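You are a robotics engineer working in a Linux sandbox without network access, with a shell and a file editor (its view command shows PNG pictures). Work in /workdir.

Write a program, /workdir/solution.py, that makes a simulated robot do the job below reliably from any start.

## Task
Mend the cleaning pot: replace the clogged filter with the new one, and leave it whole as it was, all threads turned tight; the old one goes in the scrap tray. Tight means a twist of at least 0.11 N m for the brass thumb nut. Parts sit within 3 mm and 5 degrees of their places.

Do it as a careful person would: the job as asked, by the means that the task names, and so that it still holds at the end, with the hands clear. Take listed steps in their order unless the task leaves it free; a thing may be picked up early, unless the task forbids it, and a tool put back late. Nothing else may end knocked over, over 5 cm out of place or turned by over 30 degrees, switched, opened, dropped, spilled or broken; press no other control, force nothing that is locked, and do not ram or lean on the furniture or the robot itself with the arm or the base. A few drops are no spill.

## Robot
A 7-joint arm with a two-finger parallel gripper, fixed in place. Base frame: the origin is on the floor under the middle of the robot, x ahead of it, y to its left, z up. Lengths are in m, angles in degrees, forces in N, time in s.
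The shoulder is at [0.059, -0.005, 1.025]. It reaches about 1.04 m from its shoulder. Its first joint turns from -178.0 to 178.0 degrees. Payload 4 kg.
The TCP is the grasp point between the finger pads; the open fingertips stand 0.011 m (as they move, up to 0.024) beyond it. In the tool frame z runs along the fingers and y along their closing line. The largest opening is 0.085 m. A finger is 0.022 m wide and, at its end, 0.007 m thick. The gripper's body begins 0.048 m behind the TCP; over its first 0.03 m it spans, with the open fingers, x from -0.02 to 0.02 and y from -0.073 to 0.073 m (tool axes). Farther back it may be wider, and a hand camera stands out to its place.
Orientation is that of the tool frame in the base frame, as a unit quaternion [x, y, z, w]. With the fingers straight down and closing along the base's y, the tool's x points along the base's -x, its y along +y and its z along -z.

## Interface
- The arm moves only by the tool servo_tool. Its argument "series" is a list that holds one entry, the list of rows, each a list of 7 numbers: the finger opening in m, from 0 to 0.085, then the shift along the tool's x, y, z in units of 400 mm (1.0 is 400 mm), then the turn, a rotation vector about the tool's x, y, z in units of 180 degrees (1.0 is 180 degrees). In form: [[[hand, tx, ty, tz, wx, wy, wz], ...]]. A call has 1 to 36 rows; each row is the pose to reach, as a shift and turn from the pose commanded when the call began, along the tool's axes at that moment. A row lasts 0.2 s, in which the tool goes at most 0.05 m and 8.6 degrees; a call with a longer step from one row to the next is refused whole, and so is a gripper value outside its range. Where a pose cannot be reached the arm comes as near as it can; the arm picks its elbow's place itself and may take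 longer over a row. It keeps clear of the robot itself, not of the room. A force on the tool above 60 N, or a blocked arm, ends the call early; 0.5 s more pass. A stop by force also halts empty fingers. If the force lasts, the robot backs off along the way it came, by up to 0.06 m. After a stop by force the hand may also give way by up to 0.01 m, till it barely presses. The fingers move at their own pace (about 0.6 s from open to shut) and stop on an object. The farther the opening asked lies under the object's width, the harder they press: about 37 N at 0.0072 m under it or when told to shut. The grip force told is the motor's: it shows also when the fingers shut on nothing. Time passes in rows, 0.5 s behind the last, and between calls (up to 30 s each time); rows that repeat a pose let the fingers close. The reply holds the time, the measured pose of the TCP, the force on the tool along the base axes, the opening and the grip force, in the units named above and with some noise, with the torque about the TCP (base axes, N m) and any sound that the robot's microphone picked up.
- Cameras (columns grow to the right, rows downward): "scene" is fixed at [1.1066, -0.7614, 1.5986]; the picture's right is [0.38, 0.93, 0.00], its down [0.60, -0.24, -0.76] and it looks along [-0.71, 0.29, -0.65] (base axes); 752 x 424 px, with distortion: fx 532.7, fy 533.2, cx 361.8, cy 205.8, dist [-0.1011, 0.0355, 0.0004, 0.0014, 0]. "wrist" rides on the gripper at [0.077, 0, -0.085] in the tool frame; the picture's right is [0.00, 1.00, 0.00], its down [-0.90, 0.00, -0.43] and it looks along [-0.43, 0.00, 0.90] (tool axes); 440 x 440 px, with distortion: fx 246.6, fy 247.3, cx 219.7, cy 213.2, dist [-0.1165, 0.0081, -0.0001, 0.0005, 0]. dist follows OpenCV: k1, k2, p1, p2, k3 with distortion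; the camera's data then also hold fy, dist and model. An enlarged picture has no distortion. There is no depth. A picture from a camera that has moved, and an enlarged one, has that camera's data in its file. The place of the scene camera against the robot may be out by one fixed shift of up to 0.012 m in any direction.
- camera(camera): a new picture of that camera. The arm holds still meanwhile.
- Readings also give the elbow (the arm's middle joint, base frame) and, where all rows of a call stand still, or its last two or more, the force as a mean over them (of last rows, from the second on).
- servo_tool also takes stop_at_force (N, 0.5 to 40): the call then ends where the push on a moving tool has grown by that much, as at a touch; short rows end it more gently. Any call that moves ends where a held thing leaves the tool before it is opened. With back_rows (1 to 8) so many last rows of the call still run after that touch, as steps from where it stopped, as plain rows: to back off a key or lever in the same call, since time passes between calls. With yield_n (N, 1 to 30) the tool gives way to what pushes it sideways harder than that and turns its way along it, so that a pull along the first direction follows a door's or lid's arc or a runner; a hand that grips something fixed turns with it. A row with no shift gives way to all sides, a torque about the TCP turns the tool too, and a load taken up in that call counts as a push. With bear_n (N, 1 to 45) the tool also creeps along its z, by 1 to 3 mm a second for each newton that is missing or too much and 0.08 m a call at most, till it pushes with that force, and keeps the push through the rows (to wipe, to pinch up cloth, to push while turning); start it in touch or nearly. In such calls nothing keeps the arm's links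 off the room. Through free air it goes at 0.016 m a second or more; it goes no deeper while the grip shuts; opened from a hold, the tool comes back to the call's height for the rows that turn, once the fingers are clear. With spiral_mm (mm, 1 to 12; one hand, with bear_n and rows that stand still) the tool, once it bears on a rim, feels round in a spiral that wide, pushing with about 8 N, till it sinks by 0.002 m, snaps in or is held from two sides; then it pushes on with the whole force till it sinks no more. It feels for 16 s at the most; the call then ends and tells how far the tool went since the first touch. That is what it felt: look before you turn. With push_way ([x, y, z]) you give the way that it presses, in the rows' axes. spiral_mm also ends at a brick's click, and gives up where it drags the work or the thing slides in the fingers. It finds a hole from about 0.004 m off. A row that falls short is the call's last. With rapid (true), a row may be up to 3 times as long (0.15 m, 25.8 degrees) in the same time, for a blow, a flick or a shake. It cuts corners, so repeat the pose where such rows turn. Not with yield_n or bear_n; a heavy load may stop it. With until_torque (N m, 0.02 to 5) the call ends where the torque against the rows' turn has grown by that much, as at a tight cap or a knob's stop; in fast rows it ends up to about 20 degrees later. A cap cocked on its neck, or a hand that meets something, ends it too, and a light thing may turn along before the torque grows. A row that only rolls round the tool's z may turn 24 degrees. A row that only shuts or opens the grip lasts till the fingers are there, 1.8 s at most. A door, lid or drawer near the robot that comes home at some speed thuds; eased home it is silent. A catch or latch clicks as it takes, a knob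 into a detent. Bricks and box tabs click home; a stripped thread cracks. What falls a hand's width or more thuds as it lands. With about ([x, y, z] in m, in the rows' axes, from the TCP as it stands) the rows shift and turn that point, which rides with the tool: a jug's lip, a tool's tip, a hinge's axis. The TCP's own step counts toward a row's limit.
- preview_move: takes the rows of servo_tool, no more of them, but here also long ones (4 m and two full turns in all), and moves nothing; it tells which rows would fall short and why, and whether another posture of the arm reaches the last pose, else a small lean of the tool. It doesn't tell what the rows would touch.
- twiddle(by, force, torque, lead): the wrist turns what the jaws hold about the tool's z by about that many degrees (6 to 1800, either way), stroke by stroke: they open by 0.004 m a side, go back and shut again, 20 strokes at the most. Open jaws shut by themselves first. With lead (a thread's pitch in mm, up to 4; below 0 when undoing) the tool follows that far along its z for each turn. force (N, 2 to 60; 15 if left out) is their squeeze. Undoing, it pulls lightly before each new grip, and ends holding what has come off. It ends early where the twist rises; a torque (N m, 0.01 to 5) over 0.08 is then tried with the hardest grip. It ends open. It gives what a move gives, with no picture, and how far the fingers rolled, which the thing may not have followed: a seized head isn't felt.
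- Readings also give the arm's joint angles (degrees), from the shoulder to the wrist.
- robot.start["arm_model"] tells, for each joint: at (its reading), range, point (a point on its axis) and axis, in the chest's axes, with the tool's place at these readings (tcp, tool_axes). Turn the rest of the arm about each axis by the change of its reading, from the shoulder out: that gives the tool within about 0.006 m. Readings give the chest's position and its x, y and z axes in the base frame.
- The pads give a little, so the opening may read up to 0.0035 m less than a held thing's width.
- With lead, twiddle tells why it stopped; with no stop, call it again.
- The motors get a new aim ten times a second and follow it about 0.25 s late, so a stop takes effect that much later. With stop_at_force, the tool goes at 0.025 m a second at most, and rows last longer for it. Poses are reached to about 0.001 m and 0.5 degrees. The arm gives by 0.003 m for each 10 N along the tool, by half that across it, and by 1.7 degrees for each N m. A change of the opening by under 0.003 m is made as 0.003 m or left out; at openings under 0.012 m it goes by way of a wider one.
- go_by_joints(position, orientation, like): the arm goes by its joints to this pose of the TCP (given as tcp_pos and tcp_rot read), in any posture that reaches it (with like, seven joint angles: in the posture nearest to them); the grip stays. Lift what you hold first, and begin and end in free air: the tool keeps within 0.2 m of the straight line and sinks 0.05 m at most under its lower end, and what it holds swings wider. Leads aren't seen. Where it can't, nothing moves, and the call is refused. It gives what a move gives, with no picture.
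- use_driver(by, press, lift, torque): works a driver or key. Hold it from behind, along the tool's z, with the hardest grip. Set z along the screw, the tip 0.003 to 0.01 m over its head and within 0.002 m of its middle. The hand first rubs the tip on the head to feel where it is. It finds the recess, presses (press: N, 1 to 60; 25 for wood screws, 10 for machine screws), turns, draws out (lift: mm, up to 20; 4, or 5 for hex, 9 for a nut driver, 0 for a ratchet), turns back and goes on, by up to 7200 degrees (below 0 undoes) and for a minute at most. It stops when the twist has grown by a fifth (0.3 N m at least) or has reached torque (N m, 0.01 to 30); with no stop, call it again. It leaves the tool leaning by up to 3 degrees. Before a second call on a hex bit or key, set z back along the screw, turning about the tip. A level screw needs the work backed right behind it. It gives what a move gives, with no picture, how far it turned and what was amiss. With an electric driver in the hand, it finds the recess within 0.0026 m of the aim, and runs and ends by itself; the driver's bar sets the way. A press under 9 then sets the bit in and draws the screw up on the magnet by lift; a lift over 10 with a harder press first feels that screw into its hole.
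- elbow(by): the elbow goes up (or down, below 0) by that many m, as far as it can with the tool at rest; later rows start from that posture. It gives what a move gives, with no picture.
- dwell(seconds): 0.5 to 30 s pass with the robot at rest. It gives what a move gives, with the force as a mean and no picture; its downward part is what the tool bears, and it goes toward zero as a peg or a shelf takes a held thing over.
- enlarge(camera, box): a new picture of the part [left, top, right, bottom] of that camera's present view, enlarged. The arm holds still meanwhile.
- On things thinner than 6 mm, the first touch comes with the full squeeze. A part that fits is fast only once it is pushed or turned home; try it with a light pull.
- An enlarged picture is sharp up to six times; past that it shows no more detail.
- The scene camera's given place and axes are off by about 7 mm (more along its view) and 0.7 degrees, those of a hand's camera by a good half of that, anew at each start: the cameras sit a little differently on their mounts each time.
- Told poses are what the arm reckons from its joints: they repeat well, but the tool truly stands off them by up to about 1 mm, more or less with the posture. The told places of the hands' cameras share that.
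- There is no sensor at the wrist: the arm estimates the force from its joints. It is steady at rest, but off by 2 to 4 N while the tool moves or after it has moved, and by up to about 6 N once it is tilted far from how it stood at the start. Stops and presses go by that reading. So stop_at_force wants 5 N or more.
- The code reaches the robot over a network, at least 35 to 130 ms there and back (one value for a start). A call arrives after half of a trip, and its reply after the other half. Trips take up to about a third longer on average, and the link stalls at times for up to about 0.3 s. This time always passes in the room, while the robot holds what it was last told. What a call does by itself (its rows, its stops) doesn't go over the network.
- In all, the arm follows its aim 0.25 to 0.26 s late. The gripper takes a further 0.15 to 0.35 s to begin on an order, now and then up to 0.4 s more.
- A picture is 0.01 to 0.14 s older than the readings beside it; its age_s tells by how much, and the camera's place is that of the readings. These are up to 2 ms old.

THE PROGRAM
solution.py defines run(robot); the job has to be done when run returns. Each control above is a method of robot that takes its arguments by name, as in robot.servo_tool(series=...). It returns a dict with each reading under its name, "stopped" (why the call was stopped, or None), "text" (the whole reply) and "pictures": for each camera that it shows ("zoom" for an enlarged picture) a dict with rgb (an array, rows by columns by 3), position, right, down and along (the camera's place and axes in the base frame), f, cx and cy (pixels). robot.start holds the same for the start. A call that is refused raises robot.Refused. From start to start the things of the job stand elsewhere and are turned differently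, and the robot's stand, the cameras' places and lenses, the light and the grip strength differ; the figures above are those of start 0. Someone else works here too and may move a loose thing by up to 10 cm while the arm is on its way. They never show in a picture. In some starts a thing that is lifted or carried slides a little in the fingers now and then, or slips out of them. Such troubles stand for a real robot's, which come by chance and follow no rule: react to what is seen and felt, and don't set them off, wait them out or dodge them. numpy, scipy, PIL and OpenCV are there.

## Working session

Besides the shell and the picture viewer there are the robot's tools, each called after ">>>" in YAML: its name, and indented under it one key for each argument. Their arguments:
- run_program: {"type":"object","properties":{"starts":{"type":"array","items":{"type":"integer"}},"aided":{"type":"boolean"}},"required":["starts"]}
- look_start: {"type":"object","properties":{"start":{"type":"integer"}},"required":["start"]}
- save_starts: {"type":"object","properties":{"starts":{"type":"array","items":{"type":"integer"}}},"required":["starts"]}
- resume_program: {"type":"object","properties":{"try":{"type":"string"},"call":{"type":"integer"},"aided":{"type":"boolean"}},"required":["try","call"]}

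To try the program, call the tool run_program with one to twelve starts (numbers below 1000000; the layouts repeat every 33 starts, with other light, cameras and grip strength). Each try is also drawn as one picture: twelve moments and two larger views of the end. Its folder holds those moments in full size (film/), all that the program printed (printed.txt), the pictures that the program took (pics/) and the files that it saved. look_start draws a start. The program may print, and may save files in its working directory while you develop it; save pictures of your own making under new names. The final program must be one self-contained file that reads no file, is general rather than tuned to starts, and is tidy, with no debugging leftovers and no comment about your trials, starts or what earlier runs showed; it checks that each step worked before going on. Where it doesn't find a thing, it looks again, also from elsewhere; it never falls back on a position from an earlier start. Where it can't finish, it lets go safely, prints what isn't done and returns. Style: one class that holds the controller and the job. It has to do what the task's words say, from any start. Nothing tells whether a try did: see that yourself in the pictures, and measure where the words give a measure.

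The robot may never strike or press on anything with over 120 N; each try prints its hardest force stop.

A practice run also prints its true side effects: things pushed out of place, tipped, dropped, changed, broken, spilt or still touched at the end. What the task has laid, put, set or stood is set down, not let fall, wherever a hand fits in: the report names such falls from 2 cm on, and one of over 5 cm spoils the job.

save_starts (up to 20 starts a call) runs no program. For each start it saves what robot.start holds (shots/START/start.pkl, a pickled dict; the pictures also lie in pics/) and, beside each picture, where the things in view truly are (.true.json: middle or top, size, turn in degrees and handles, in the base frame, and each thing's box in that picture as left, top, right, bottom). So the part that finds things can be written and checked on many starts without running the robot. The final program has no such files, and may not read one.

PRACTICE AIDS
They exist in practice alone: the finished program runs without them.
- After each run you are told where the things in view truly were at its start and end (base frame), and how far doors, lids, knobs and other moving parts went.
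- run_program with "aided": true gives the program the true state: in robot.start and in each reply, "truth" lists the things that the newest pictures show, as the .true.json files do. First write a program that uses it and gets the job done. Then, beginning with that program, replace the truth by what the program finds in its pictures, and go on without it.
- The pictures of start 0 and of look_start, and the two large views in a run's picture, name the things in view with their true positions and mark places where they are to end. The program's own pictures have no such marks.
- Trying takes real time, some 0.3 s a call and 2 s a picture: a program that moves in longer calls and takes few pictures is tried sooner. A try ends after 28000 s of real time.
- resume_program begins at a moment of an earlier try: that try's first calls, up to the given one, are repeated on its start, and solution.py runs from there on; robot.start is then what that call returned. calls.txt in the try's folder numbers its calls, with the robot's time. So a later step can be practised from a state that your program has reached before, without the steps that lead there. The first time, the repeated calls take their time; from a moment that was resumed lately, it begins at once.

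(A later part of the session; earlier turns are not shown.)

View /workdir/pics/all0.png

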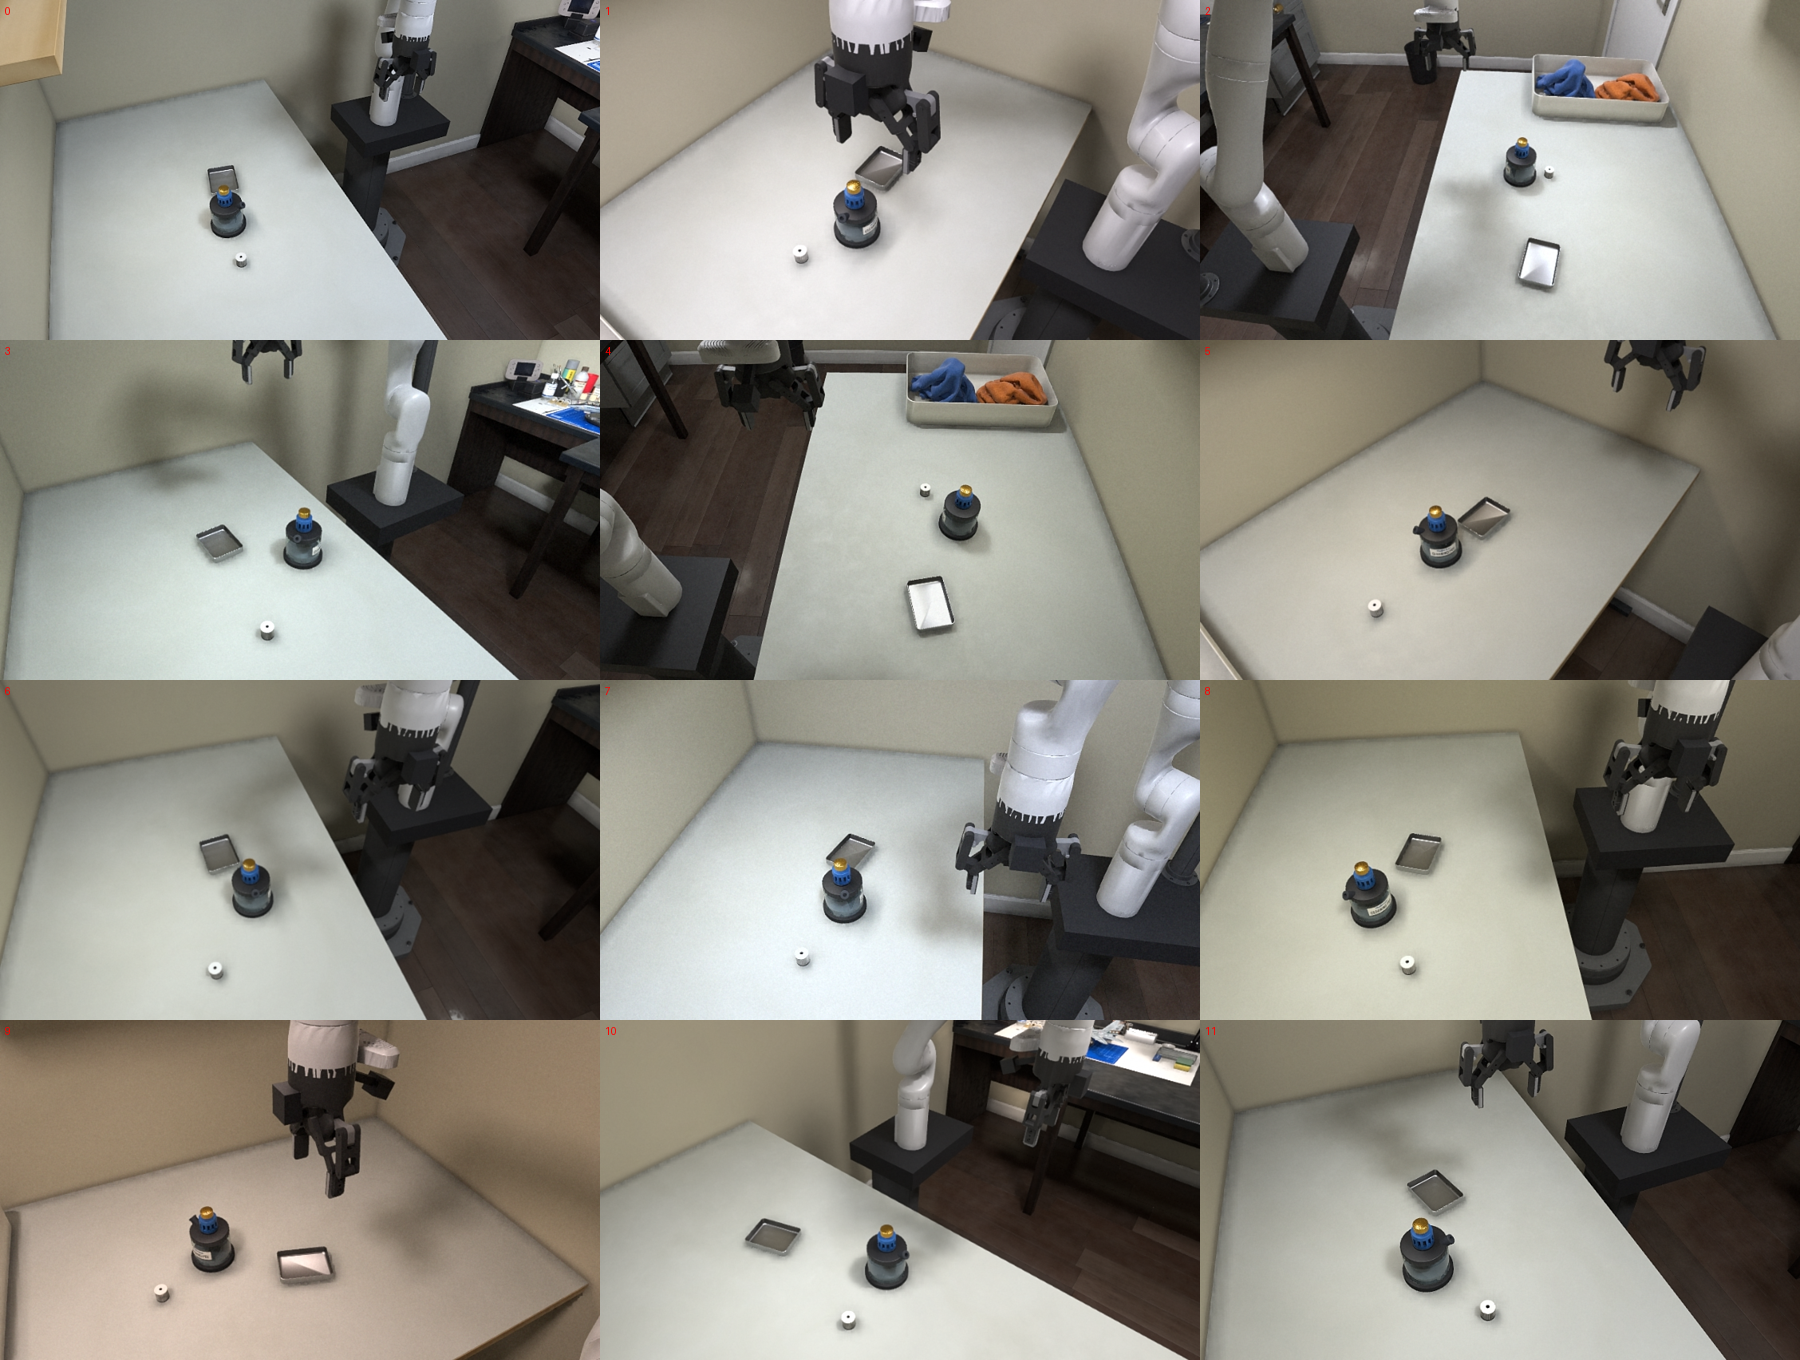

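View /workdir/pics/all1.png

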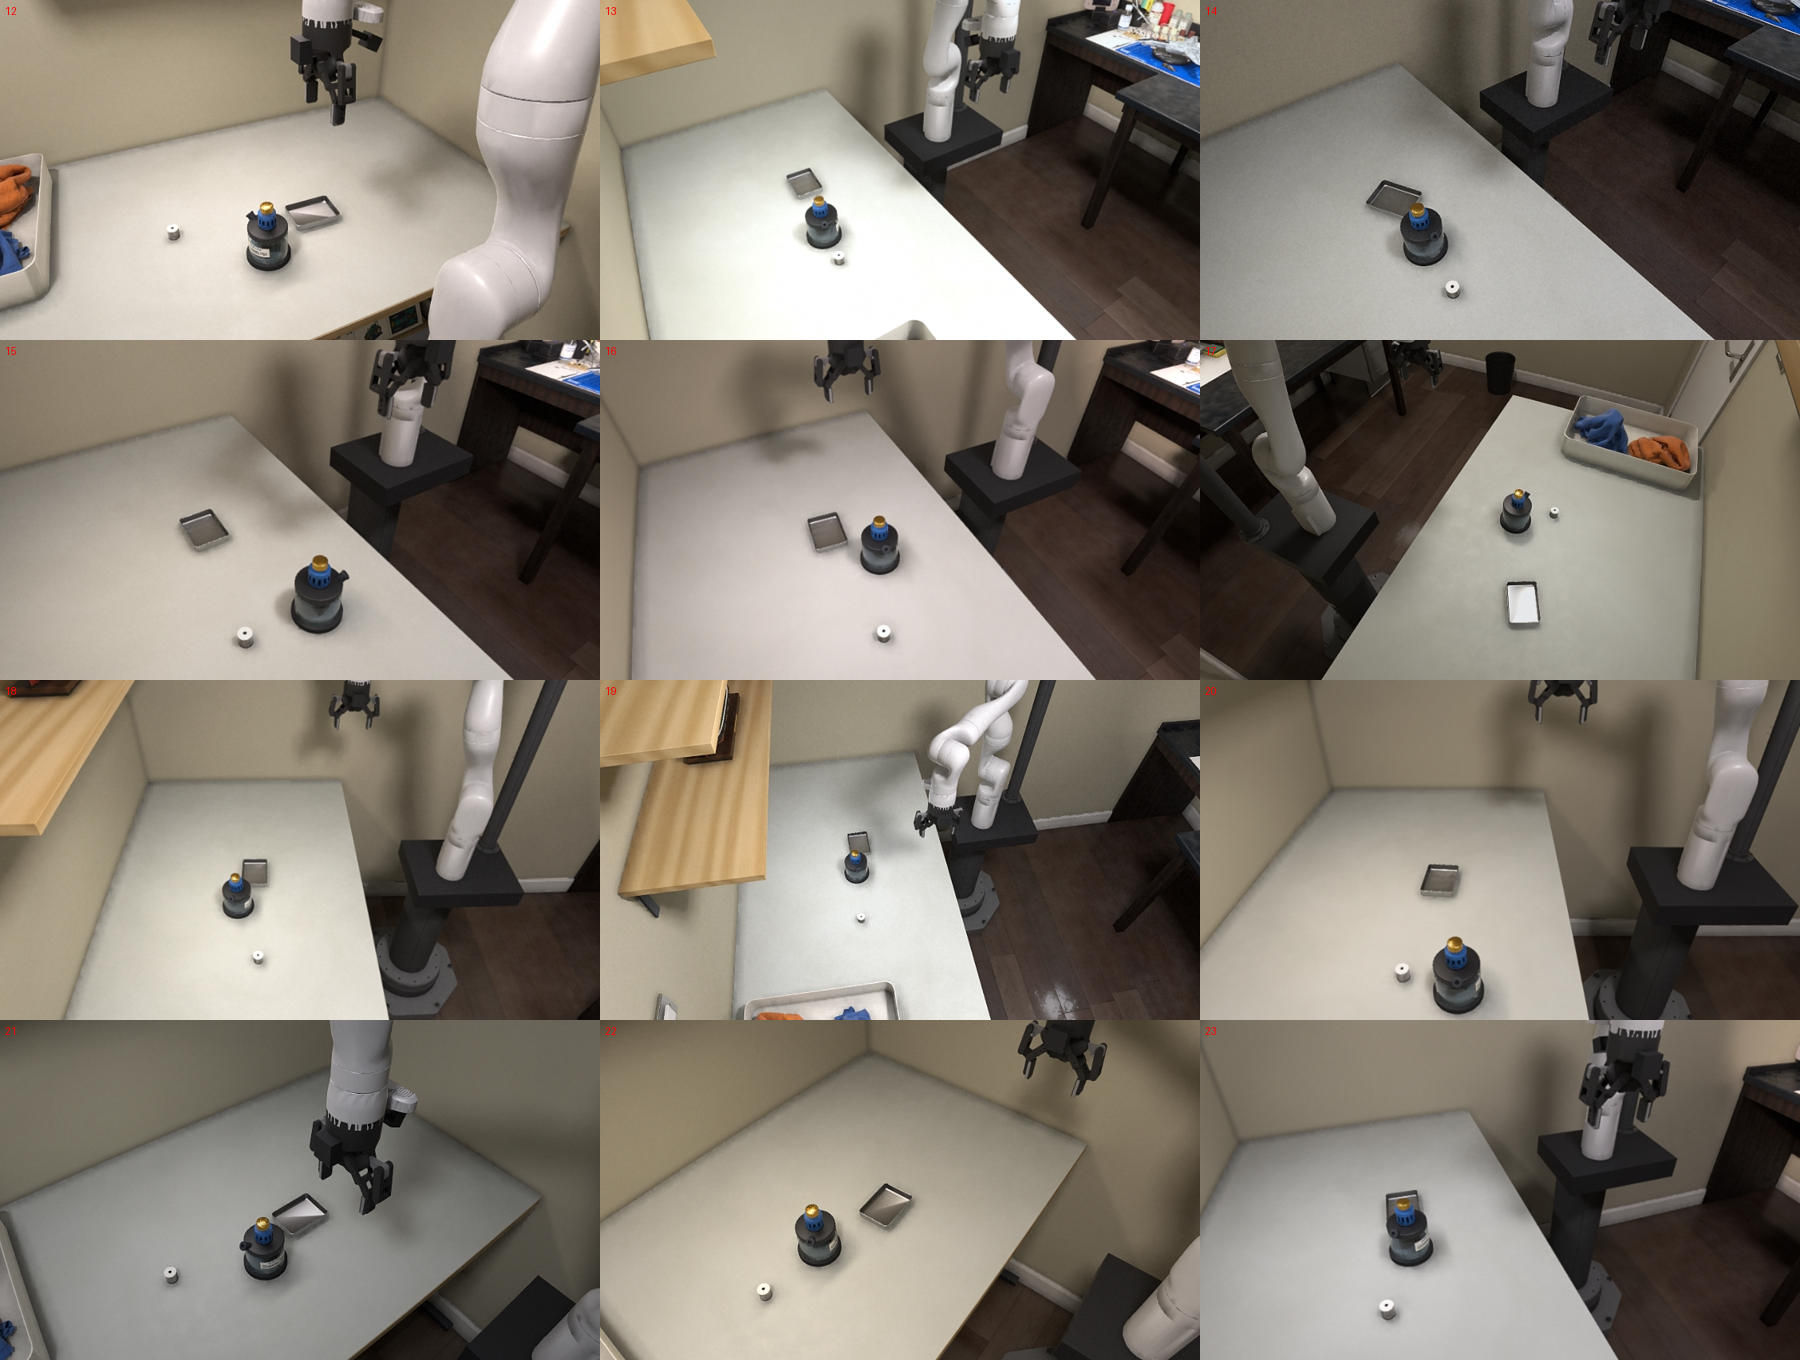

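View /workdir/pics/all2.png

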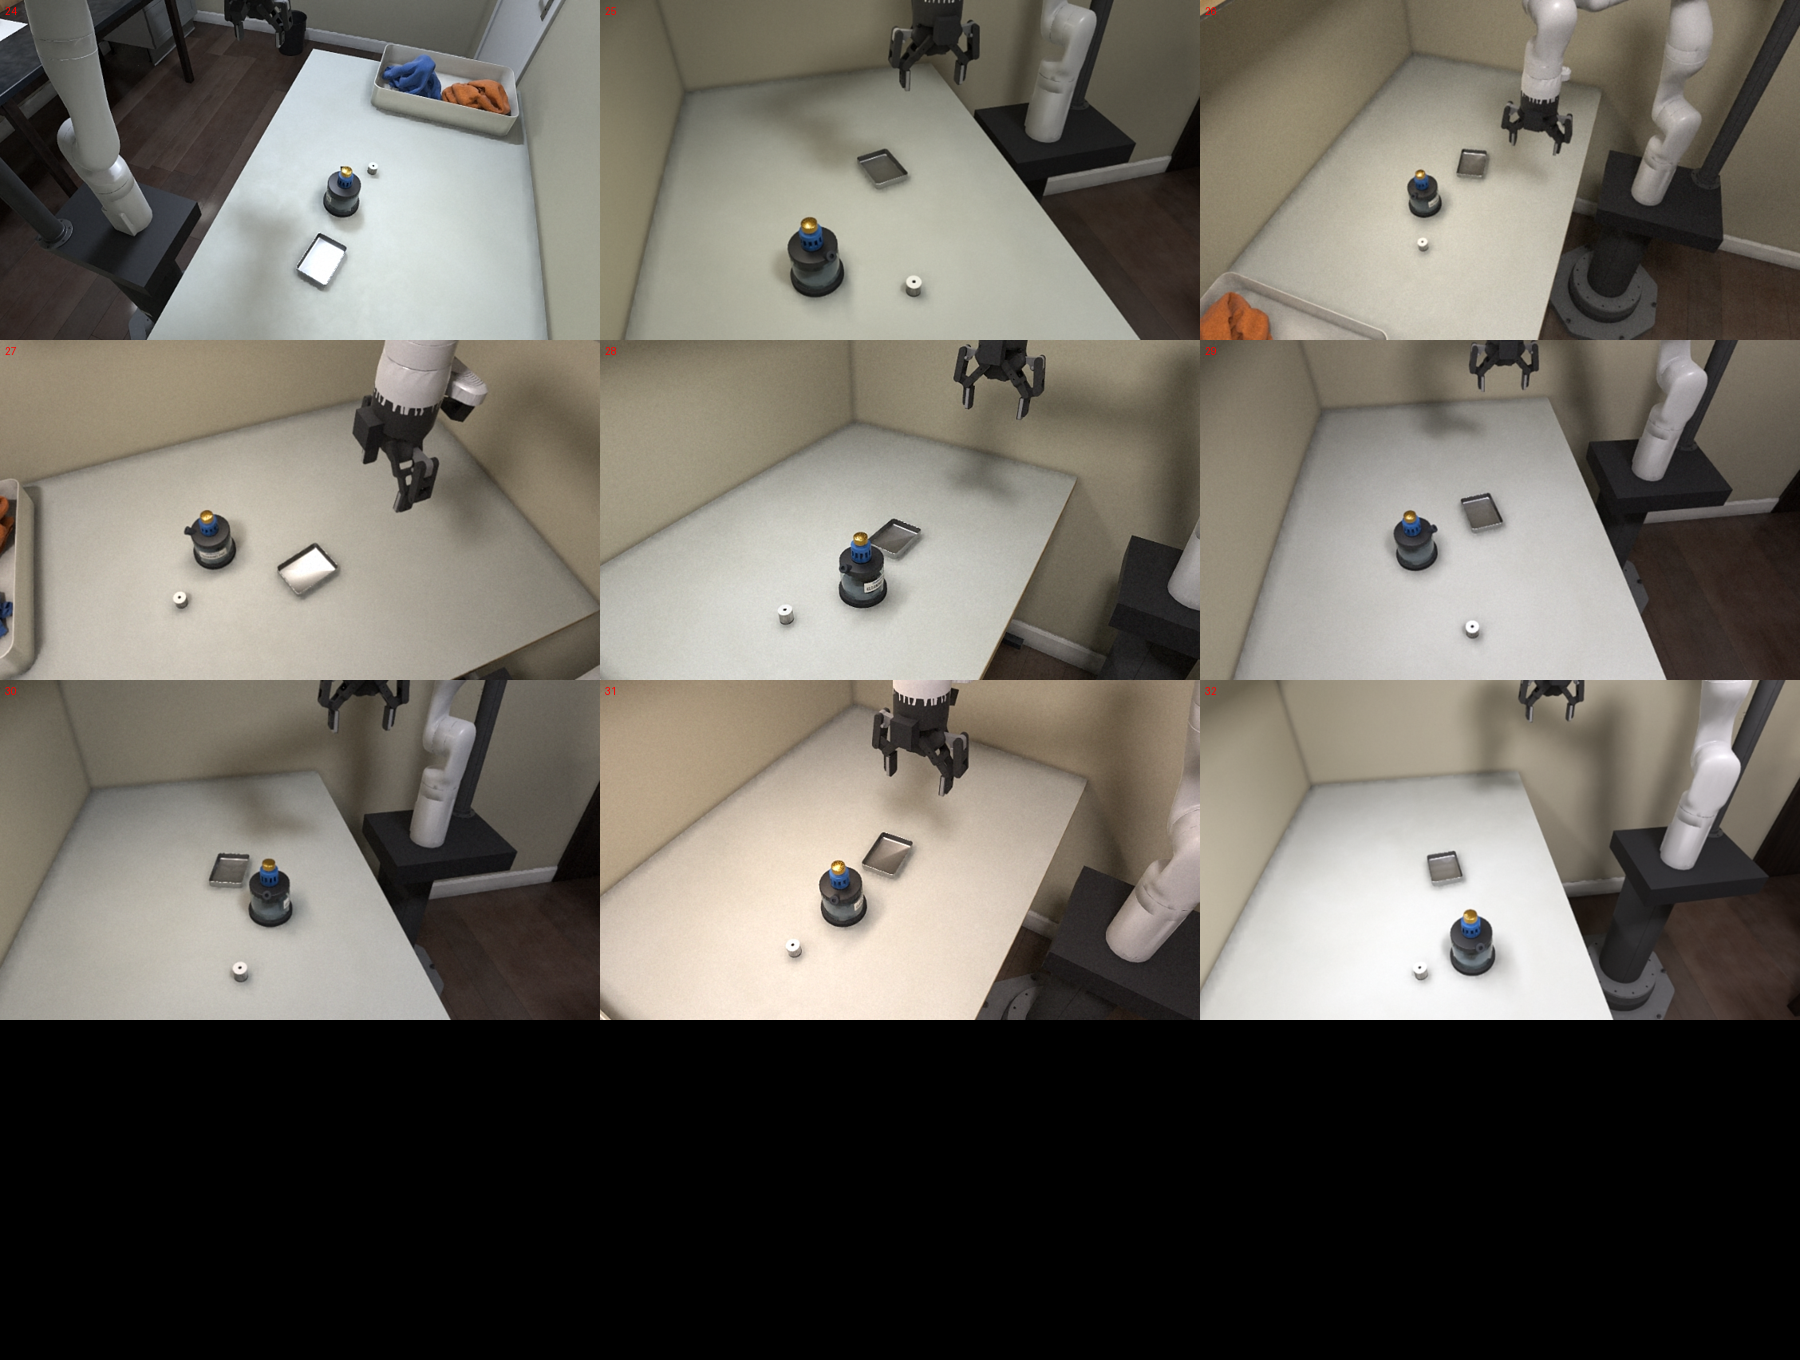

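```bash
mkdir -p /workdir/dev; cd /workdir; cat > dev/base.py <<'E'
import numpy as np, cv2, pickle
from scipy.spatial.transform import Rotation as Rot

def down(yaw):
    return Rot.from_euler('z', yaw, degrees=True).as_matrix() @ np.diag([-1.0, 1.0, -1.0])

class B:
    def __init__(s, robot):
        s.robot = robot; s.r = robot.start; s.hand = s.r['opening']; s.hand=min(s.hand,0.085)
        s.truth = {}
        s.note(s.r)
    def note(s, r):
        s.r = r
        t = r.get('truth')
        if t:
            s.rawtruth = t
        return r
    @property
    def p(s): return np.array(s.r['tcp_pos'])
    @property
    def R(s): return Rot.from_quat(s.r['tcp_rot']).as_matrix()
    def show(s, tag):
        print('==', tag, '|', s.r['text'].replace('\n', ' | '))
    def move(s, p, R=None, hand=None, step=0.04, turn=8.0, hold=1, **kw):
        if hand is not None: s.hand = hand
        R = s.R if R is None else R
        while True:
            d = s.R.T @ (np.array(p) - s.p); w = Rot.from_matrix(s.R.T @ R).as_rotvec(degrees=True)
            n = max(1, int(np.ceil(max(np.linalg.norm(d) / step, np.linalg.norm(w) / turn))))
            m = min(n, 36 - hold)
            rows = [[s.hand, *(d * k / n / 0.4), *(w * k / n / 180)] for k in range(1, m + 1)]
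            rows += [rows[-1]] * hold
            s.note(s.robot.servo_tool(series=[[[float(x) for x in r] for r in rows]], **kw))
            if m == n or s.r['stopped']: return s.r
    def grip(s, w, n=1):
        s.hand = w
        return s.note(s.robot.servo_tool(series=[[[w, 0, 0, 0, 0, 0, 0]] * n]))
    def proj(s, pic, P):
        d = np.array(P) - pic['position']
        x, y, z = d @ pic['right'], d @ pic['down'], d @ pic['along']
        x /= z; y /= z; r2 = x*x+y*y; k = pic.get('dist', [0]*5)
        g = 1 + k[0]*r2 + k[1]*r2*r2
        return np.array([pic['cx'] + pic['f']*x*g, pic['cy'] + pic.get('fy', pic['f'])*y*g])
    def zoom(s, P, half, cam='wrist'):
        if cam == 'wrist':
            R = s.R; w = s.robot.start['pictures']['wrist']
            R0 = Rot.from_quat(s.robot.start['tcp_rot']).as_matrix(); p0 = np.array(s.robot.start['tcp_pos'])
            T = R @ R0.T
            pic = dict(w, position=s.p + T @ (w['position'] - p0), right=T @ w['right'], down=T @ w['down'], along=T @ w['along'])
        else: pic = s.robot.start['pictures']['scene']
        u, v = s.proj(pic, P); h = half * pic['f'] / np.linalg.norm(np.array(P) - pic['position'])
        return s.note(s.robot.enlarge(camera=cam, box=[int(u-h), int(v-h), int(u+h), int(v+h)]))
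E
cat > dev/e1.py <<'E'
def run(robot):
    b = B(robot)
    print(robot.start['truth'])
    T = {t['name']: t for t in (robot.start['truth'] if isinstance(robot.start['truth'], list) else robot.start['truth']['things'])}
    nut = np.array(T['brass thumb nut']['centre']); fil = np.array(T['new filter']['centre'])
    r = b.zoom(nut - [0,0,0.05], 0.09, 'scene'); b.show('zoom'); print({k: (v if k!='rgb' else v.shape) for k, v in r['pictures']['zoom'].items()})
    b.move(nut + [0, 0, 0.15], down(0)); b.show('above'); print(b.r.keys(), b.r['pictures'].keys())
    b.note(robot.camera(camera='wrist'))
    b.move(nut + [0, 0, 0.05], down(0)); b.show('near')
    b.note(robot.camera(camera='wrist'))
    r = b.zoom(nut - [0,0,0.015], 0.04); print({k: (v if k!='rgb' else v.shape) for k, v in r['pictures']['zoom'].items()})
    b.move(nut + [0, 0, 0.05], down(90)); b.show('near90')
    b.zoom(nut - [0,0,0.015], 0.04)
    b.move(nut + [0, 0, 0.05], down(180)); b.show('near180')
    b.zoom(nut - [0,0,0.015], 0.04)
    b.move(nut + [0, 0, 0.05], down(90)); b.show('near90')
    b.move(nut + [0, 0.10, 0.03], down(90)@Rot.from_euler('y', 0, degrees=True).as_matrix()); b.show('side')
    b.note(robot.camera(camera='wrist'))
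    b.move(nut + [0, -0.10, 0.03], down(90)); b.show('side')
    b.zoom(nut - [0,0,0.03], 0.05)
    b.move(fil + [0, 0, 0.16], down(0)); b.show('fil')
    b.move(fil + [0, 0, 0.05], down(90)); b.show('fil')
    b.note(robot.camera(camera='wrist'))
    b.zoom(fil, 0.03)
E
cat dev/base.py dev/e1.py > solution.py
```

```text
(no output)
```

>>> run_program:
  starts: [0]
  aided: true

```text
start 0: the program crashed; ended at 0 s after 1 calls; force stops 0; side effects: none; picture: runs/004_start0/film.png
truly, at the start (base frame, m): cleaning pot middle [0.335, -0.637, 0.803], turned -129.0 degrees; new filter middle [0.464, -0.644, 0.753], turned -75.0 degrees; blue filter guard middle [0.333, -0.64, 0.843], turned -129.0 degrees; brass thumb nut middle [0.333, -0.64, 0.866], turned -129.0 degrees; scrap tray top [0.171, -0.611, 0.744], turned 172.0 degrees
truly, at the end (base frame, m): cleaning pot middle [0.335, -0.637, 0.803], turned -129.0 degrees; new filter middle [0.464, -0.644, 0.753], turned -75.0 degrees; blue filter guard middle [0.333, -0.64, 0.843], turned -129.0 degrees; brass thumb nut middle [0.333, -0.64, 0.866], turned -129.0 degrees; clogged filter middle [0.333, -0.64, 0.841], turned -129.0 degrees; scrap tray top [0.171, -0.611, 0.744], turned 172.0 degrees
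[{'name': 'cleaning pot', 'centre': [0.335, -0.637, 0.803], 'size': [0.101, 0.094, 0.127], 'yaw': -129.0, 'tilt': 0, 'foot_top_z': [0.74, 0.867]}, {'name': 'new filter', 'centre': [0.464, -0.644, 0.753], 'size': [0.026, 0.025, 0.026], 'yaw': -75.0, 'tilt': 0, 'foot_top_z': [0.74, 0.766]}, {'name': 'blue filter guard', 'centre': [0.333, -0.64, 0.843], 'size': [0.037, 0.037, 0.03], 'yaw': -129.0, 'tilt': 0, 'foot_top_z': [0.828, 0.858]}, {'name': 'brass thumb nut', 'centre': [0.333, -0.64, 0.866], 'size': [0.026, 0.026, 0.016], 'yaw': -129.0, 'tilt': 0, 'foot_top_z': [0.858, 0.874]}, {'name': 'scrap tray', 'top': [0.171, -0.611, 0.744], 'size': [0.104, 0.074], 'yaw': 172.0}]
== zoom | 4.85 times; it has an f, cx and cy of its own
{'position': array([ 1.1066, -0.7614,  1.5986]), 'right': array([0.3756, 0.9268, 0.    ]), 'down': array([ 0.5991, -0.2428, -0.763 ]), 'along': array([-0.7071,  0.2865, -0.6465]), 'f': 2583.7, 'cx': 802.5, 'cy': -35.2, 'age_s': 0.037, 'rgb': (421, 752, 3)}
Traceback (most recent call last):
  File "solution.py", line 59, in run
    b.move(nut + [0, 0, 0.15], down(0)); b.show('above'); print(b.r.keys(), b.r['pictures'].keys())
    ~~~~~~^^^^^^^^^^^^^^^^^^^^^^^^^^^^^
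  File "solution.py", line 28, in move
    d = s.R.T @ (np.array(p) - s.p); w = Rot.from_matrix(s.R.T @ R).as_rotvec(degrees=True)
        ^^^
  File "solution.py", line 21, in R
    def R(s): return Rot.from_quat(s.r['tcp_rot']).as_matrix()
                                   ~~~^^^^^^^^^^^
KeyError: 'tcp_rot'
```

```bash
cd /workdir; python3 - <<'E'
s=open('dev/base.py').read()
s=s.replace("""        s.r = r
        t =""","""        if 'tcp_pos' in r: s.r = r
        t =""")
open('dev/base.py','w').write(s)
E
cat dev/base.py dev/e1.py > solution.py
```

```text
(no output)
```

>>> run_program:
  starts: [0]
  aided: true

```text
start 0: the program ran to its end; ended at 23 s after 19 calls; force stops 0; side effects: filter nut is still touched; picture: runs/005_start0/film.png
truly, at the start (base frame, m): cleaning pot middle [0.335, -0.637, 0.803], turned -129.0 degrees; new filter middle [0.464, -0.644, 0.753], turned -75.0 degrees; blue filter guard middle [0.333, -0.64, 0.843], turned -129.0 degrees; brass thumb nut middle [0.333, -0.64, 0.866], turned -129.0 degrees; scrap tray top [0.171, -0.611, 0.744], turned 172.0 degrees
truly, at the end (base frame, m): cleaning pot middle [0.335, -0.637, 0.804], turned -129.0 degrees; new filter middle [0.464, -0.644, 0.753], turned -75.0 degrees; blue filter guard middle [0.333, -0.64, 0.843], turned -129.0 degrees; brass thumb nut middle [0.333, -0.64, 0.866], turned -130.0 degrees; clogged filter middle [0.333, -0.64, 0.841], turned -129.0 degrees; scrap tray top [0.171, -0.611, 0.744], turned 172.0 degrees; scrap tray middle [0.171, -0.611, 0.749], turned 172.0 degrees
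.9, 65.4, 25.8, 21.0, -23.4, 95.5, -18.2] | elbow: [0.23, -0.3443, 1.1969] | joints allow a turn about the tool's z of: [160.0, -200.0] | chest position: [-0.0, 0.0, 1.025] | chest axes: [[1.0, 0.0, 0.0], [0.0, 1.0, 0.0], [0.0, 0.0, 1.0]]
== side | clock: 16.4 | tcp_pos: [0.333, -0.5395, 0.8962] | tcp_rot: [0.707, -0.707, 0.0, 0.001] | force: [0.5, -0.7, -0.2] | ft_torque: [0.13, 0.1, 0.1] | opening: 0.0851 | grip_force: 0.0 | joint angles: [-50.0, 48.8, 29.1, 63.3, -22.5, 73.0, -12.9] | elbow: [0.2598, -0.2481, 1.299] | joints allow a turn about the tool's z of: [180.0, -220.0] | chest position: [-0.0, 0.0, 1.025] | chest axes: [[1.0, 0.0, 0.0], [0.0, 1.0, 0.0], [0.0, 0.0, 1.0]]
== side | clock: 18.8 | tcp_pos: [0.3324, -0.6612, 0.8958] | tcp_rot: [0.708, -0.706, 0.004, 0.001] | force: [0.6, -0.1, -1.9] | ft_torque: [0.02, 0.24, -0.03] | opening: 0.0851 | grip_force: 0.0 | joint angles: [-67.0, 74.5, 38.7, 2.0, -38.5, 103.5, -21.6] | elbow: [0.2131, -0.3771, 1.1332] | out of reach, approached as far as the arm can: row 4 (row 4: joint 4 at its end (1 is at the shoulder); short by 0.013 m and 0.0 degrees) | joints allow a turn about the tool's z of: [150.0, -190.0] | chest position: [-0.0, 0.0, 1.025] | chest axes: [[1.0, 0.0, 0.0], [0.0, 1.0, 0.0], [0.0, 0.0, 1.0]]
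== fil | clock: 21.0 | tcp_pos: [0.3477, -0.657, 0.8971] | tcp_rot: [-0.635, 0.772, -0.006, -0.004] | force: [0.8, -1.0, -1.1] | ft_torque: [0.03, 0.1, 0.05] | opening: 0.0851 | grip_force: 0.0 | joint angles: [-65.5, 74.5, 44.5, 1.7, -44.0, 103.4, -34.3] | elbow: [0.2221, -0.3728, 1.1329] | out of reach, approached as far as the arm can: row 2 (row 2: joint 4 at its end (1 is at the shoulder); short by 0.007 m and 4.0 degrees) | joints allow a turn about the tool's z of: [140.0, -200.0] | chest position: [-0.0, 0.0, 1.025] | chest axes: [[1.0, 0.0, 0.0], [0.0, 1.0, 0.0], [0.0, 0.0, 1.0]]
== fil | clock: 23.2 | tcp_pos: [0.3679, -0.6523, 0.8834] | tcp_rot: [-0.652, 0.758, -0.006, -0.013] | force: [-7.1, -5.1, 12.5] | ft_torque: [0.35, 0.69, 0.32] | opening: 0.0856 | grip_force: 0.7 | joint angles: [-63.3, 75.6, 51.3, 1.7, -49.8, 102.3, -33.7] | elbow: [0.236, -0.369, 1.1249] | out of reach, approached as far as the arm can: row 2 (row 2: joint 4 at its end (1 is at the shoulder); short by 0.038 m and 3.0 degrees) | joints allow a turn about the tool's z of: [140.0, -200.0] | chest position: [-0.0003, 0.0002, 1.025] | chest axes: [[1.0, 0.0, 0.0003], [0.0, 1.0, -0.0002], [-0.0003, 0.0002, 1.0]]
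```

```bash
cd /workdir/runs/005_start0; cut -c1-700 printed.txt | head -30; cat calls.txt | cut -c1-200; ls pics film
```

```text
[{'name': 'cleaning pot', 'centre': [0.335, -0.637, 0.803], 'size': [0.101, 0.094, 0.127], 'yaw': -129.0, 'tilt': 0, 'foot_top_z': [0.74, 0.867]}, {'name': 'new filter', 'centre': [0.464, -0.644, 0.753], 'size': [0.026, 0.025, 0.026], 'yaw': -75.0, 'tilt': 0, 'foot_top_z': [0.74, 0.766]}, {'name': 'blue filter guard', 'centre': [0.333, -0.64, 0.843], 'size': [0.037, 0.037, 0.03], 'yaw': -129.0, 'tilt': 0, 'foot_top_z': [0.828, 0.858]}, {'name': 'brass thumb nut', 'centre': [0.333, -0.64, 0.866], 'size': [0.026, 0.026, 0.016], 'yaw': -129.0, 'tilt': 0, 'foot_top_z': [0.858, 0.874]}, {'name': 'scrap tray', 'top': [0.171, -0.611, 0.744], 'size': [0.104, 0.074], 'yaw': 172.0}]
== zoom | clock: 0.0 | tcp_pos: [0.4045, -0.2182, 1.0896] | tcp_rot: [0.001, 1.0, 0.002, -0.001] | force: [0.0, 0.0, 0.0] | ft_torque: [0.0, 0.0, 0.0] | opening: 0.0851 | grip_force: 0.1 | joint angles: [-9.3, 13.8, 30.7, 84.1, -7.1, 84.2, -140.0] | elbow: [0.1609, -0.0229, 1.433] | chest position: [-0.0, 0.0, 1.025] | chest axes: [[1.0, 0.0, 0.0], [0.0, 1.0, 0.0], [0.0, 0.0, 1.0]]
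{'position': array([ 1.1066, -0.7614,  1.5986]), 'right': array([0.3756, 0.9268, 0.    ]), 'down': array([ 0.5991, -0.2428, -0.763 ]), 'along': array([-0.7071,  0.2865, -0.6465]), 'f': 2583.7, 'cx': 802.5, 'cy': -35.2, 'age_s': 0.027, 'rgb': (421, 752, 3)}
== above | clock: 3.6 | tcp_pos: [0.3381, -0.6085, 1.0211] | tcp_rot: [0.001, 1.0, -0.001, 0.0] | force: [0.3, -0.1, -1.7] | ft_torque: [-0.02, 0.12, 0.05] | opening: 0.0851 | grip_force: 0.0 | joint angles: [-64.8, 64.0, 30.5, 2.4, -29.9, 113.8, -113.9] | elbow: [0.2159, -0.346, 1.2058] | out of reach, approached as far as the arm can: row 11 (row 11: joint 4 at its end (1 is at the shoulder); short by 0.032 m and 0.0 degrees) | joints allow a turn about the tool's z of: [60.0, -280.0] | chest position: [-0.0, 0.0, 1.025] | chest axes: [[1.0, 0.0, 0.0], [0.0, 1.0, 0.0], [0.0, 0.0, 1.0]]
dict_keys(['stopped', 'text', 'clock', 'tcp_pos', 'tcp_rot', 'force', 'ft_torque', 'opening', 'grip_force', 'joint angles', 'elbow', 'out of reach, approached as far as the arm can', "joints allow a turn about the tool's z of", 'chest position', 'chest axes', 'truth', 'pictures']) dict_keys([])
== near | clock: 5.2 | tcp_pos: [0.3331, -0.6402, 0.916] | tcp_rot: [0.001, 1.0, -0.001, 0.0] | force: [-0.1, 0.1, 0.7] | ft_torque: [0.04, -0.06, 0.01] | opening: 0.0851 | grip_force: 0.0 | joint angles: [-61.4, 65.7, 34.6, 21.3, -31.4, 96.2, -106.6] | elbow: [0.2381, -0.341, 1.1939] | joints allow a turn about the tool's z of: [70.0, -290.0] | chest position: [-0.0, 0.0, 1.025] | chest axes: [[1.0, 0.0, 0.0], [0.0, 1.0, 0.0], [0.0, 0.0, 1.0]]
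{'position': array([ 0.2559, -0.6393,  0.9998]), 'right': array([ 0.0017,  1.    , -0.0017]), 'down': array([ 9.029e-01, -8.000e-04,  4.299e-01]), 'along': array([ 0.4299, -0.0023, -0.9029]), 'f': 905.4, 'cx': 222.5, 'cy': 190.3, 'age_s': 0.033, 'rgb': (440, 440, 3)}
== near90 | clock: 8.5 | tcp_pos: [0.3331, -0.6406, 0.9162] | tcp_rot: [0.708, -0.706, 0.002, -0.001] | force: [-0.1, -0.2, -0.4] | ft_torque: [-0.01, 0.06, 0.02] | opening: 0.0851 | grip_force: 0.0 | joint angles: [-63.1, 65.3, 24.7, 20.9, -22.6, 95.4, -18.2] | elbow: [0.228, -0.345, 1.1978] | joints allow a turn about the tool's z of: [160.0, -200.0] | chest position: [-0.0, 0.0, 1.025] | chest axes: [[1.0, 0.0, 0.0], [0.0, 1.0, 0.0], [0.0, 0.0, 1.0]]
== near180 | clock: 11.7 | tcp_pos: [0.3333, -0.6394, 0.9167] | tcp_rot: [1.0, 0.002, -0.002, -0.002] | force: [2.0, -0.7, -0.6] | ft_torque: [0.02, 0.33, 0.05] | opening: 0.0851 | grip_force: 0.1 | joint angles: [-64.1, 65.6, 18.5, 19.6, -16.8, 95.9, 70.5] | elbow: [0.2231, -0.348, 1.1969] | joints allow a turn about the tool's z of: [250.0, -110.0] | chest position: [-0.0, 0.0, 1.025] | chest axes: [[1.0, 0.0, 0.0], [0.0, 1.0, 0.0], [0.0, 0.0, 1.0]]
== near90 | clock: 14.9 | tcp_pos: [0.3329, -0.6398, 0.9151] | tcp_rot: [-0.707, 0.708, 0.0, 0.0] | force: [2.4, 0.5, -0.5] | ft_torque: [-0.07, 0.33, 0.0] | opening: 0.0851 | grip_force: 0.1 | joint angles: [-62.9, 65.4, 25.8, 21.0, -23.4, 95.5, -18.2] | elbow: [0.23, -0.3443, 1.1969] | joints allow a turn about the tool's z of: [160.0, -200.0] | chest position: [-0.0, 0.0, 1.025] | chest axes: [[1.0, 0.0, 0.0], [0.0, 1.0, 0.0], [0.0, 0.0, 1.0]]
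== side | clock: 16.4 | tcp_pos: [0.333, -0.5395, 0.8962] | tcp_rot: [0.707, -0.707, 0.0, 0.001] | force: [0.5, -0.7, -0.2] | ft_torque: [0.13, 0.1, 0.1] | opening: 0.0851 | grip_force: 0.0 | joint angles: [-50.0, 48.8, 29.1, 63.3, -22.5, 73.0, -12.9] | elbow: [0.2598, -0.2481, 1.299] | joints allow a turn about the tool's z of: [180.0, -220.0] | chest position: [-0.0, 0.0, 1.025] | chest axes: [[1.0, 0.0, 0.0], [0.0, 1.0, 0.0], [0.0, 0.0, 1.0]]
== side | clock: 18.8 | tcp_pos: [0.3324, -0.6612, 0.8958] | tcp_rot: [0.708, -0.706, 0.004, 0.001] | force: [0.6, -0.1, -1.9] | ft_torque: [0.02, 0.24, -0.03] | opening: 0.0851 | grip_force: 0.0 | joint angles: [-67.0, 74.5, 38.7, 2.0, -38.5, 103.5, -21.6] | elbow: [0.2131, -0.3771, 1.1332] | out of reach, approached as far as the arm can: row 4 (row 4: joint 4 at its end (1 is at the shoulder); short by 0.013 m and 0.0 degrees) | joints allow a turn about the tool's z of: [150.0, -190.0] | chest position: [-0.0, 0.0, 1.025] | chest axes: [[1.0, 0.0, 0.0], [0.0, 1.0, 0.0], [0.0, 0.0, 1.0]]
== fil | clock: 21.0 | tcp_pos: [0.3477, -0.657, 0.8971] | tcp_rot: [-0.635, 0.772, -0.006, -0.004] | force: [0.8, -1.0, -1.1] | ft_torque: [0.03, 0.1, 0.05] | opening: 0.0851 | grip_force: 0.0 | joint angles: [-65.5, 74.5, 44.5, 1.7, -44.0, 103.4, -34.3] | elbow: [0.2221, -0.3728, 1.1329] | out of reach, approached as far as the arm can: row 2 (row 2: joint 4 at its end (1 is at the shoulder); short by 0.007 m and 4.0 degrees) | joints allow a turn about the tool's z of: [140.0, -200.0] | chest position: [-0.0, 0.0, 1.025] | chest axes: [[1.0, 0.0, 0.0], [0.0, 1.0, 0.0], [0.0, 0.0, 1.0]]
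== fil | clock: 23.2 | tcp_pos: [0.3679, -0.6523, 0.8834] | tcp_rot: [-0.652, 0.758, -0.006, -0.013] | force: [-7.1, -5.1, 12.5] | ft_torque: [0.35, 0.69, 0.32] | opening: 0.0856 | grip_force: 0.7 | joint angles: [-63.3, 75.6, 51.3, 1.7, -49.8, 102.3, -33.7] | elbow: [0.236, -0.369, 1.1249] | out of reach, approached as far as the arm can: row 2 (row 2: joint 4 at its end (1 is at the shoulder); short by 0.038 m and 3.0 degrees) | joints allow a turn about the tool's z of: [140.0, -200.0] | chest position: [-0.0003, 0.0002, 1.025] | chest axes: [[1.0, 0.0, 0.0003], [0.0, 1.0, -0.0002], [-0.0003, 0.0002, 1.0]]
1 0.0 s enlarge
2 3.6 s servo_tool
3 3.6 s camera
4 5.2 s servo_tool
5 5.2 s camera
6 5.3 s enlarge
7 8.5 s servo_tool
8 8.5 s enlarge
9 11.7 s servo_tool
10 11.7 s enlarge
11 14.9 s servo_tool
12 16.4 s servo_tool
13 16.5 s camera
14 18.8 s servo_tool
15 18.9 s enlarge
16 21.0 s servo_tool
17 23.2 s servo_tool
18 23.3 s camera
19 23.3 s enlarge
film:
00_0s.png
01_0s.png
02_5s.png
03_5s.png
04_5s.png
05_12s.png
06_12s.png
07_19s.png
08_19s.png
09_19s.png
10_23s.png
11_23s.png

pics:
000_scene.json
000_scene.png
000_wrist.json
000_wrist.png
001_zoom.json
001_zoom.png
003_wrist.json
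003_wrist.png
006_wrist.json
006_wrist.png
007_zoom.json
007_zoom.png
009_zoom.json
009_zoom.png
012_zoom.json
012_zoom.png
015_wrist.json
015_wrist.png
018_zoom.json
018_zoom.png
021_wrist.json
021_wrist.png
022_zoom.json
022_zoom.png
```

View /workdir/runs/005_start0/film.png

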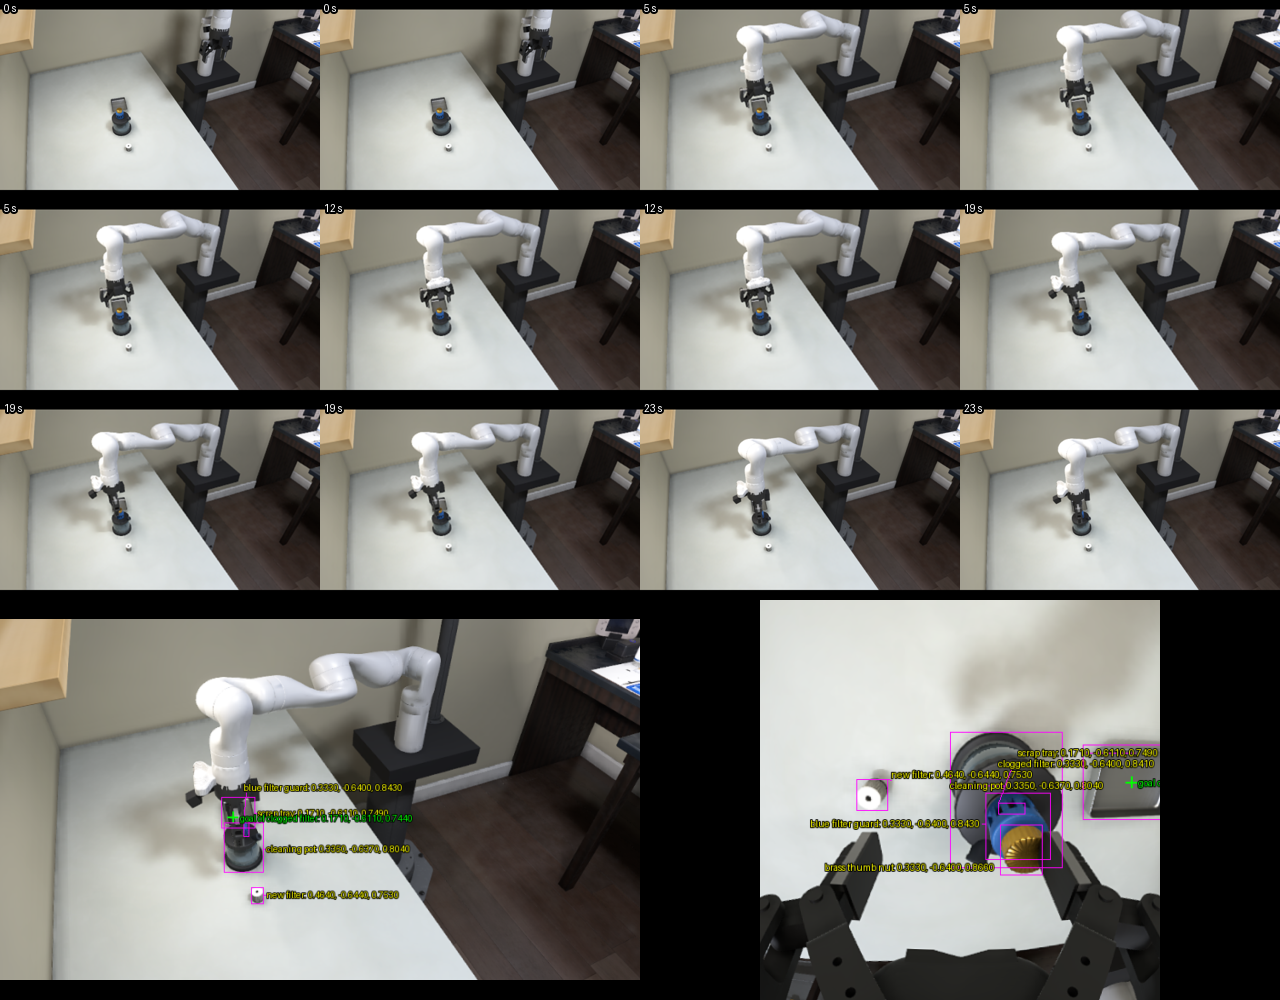

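```bash
cd /workdir; cat > dev/sheet.py <<'E'
import sys
from PIL import Image, ImageDraw
out=sys.argv[1]; cols=int(sys.argv[2]); size=int(sys.argv[3]); fs=sys.argv[4:]
rows=(len(fs)+cols-1)//cols
W=Image.new('RGB',(cols*size,rows*size))
for j,f in enumerate(fs):
    im=Image.open(f).convert('RGB'); k=size/max(im.size); im=im.resize((int(im.size[0]*k),int(im.size[1]*k)),Image.LANCZOS)
    ImageDraw.Draw(im).text((3,3),'/'.join(f.split('/')[-3:]).replace('/pics',''),fill='red')
    W.paste(im,((j%cols)*size,(j//cols)*size))
W.save(out)
E
cd runs/005_start0/pics; python3 /workdir/dev/sheet.py /workdir/pics/s.png 3 560 001_zoom.png 003_wrist.png 006_wrist.png 007_zoom.png 009_zoom.png 012_zoom.png 015_wrist.png 018_zoom.png 022_zoom.png
```

```text
(no output)
```

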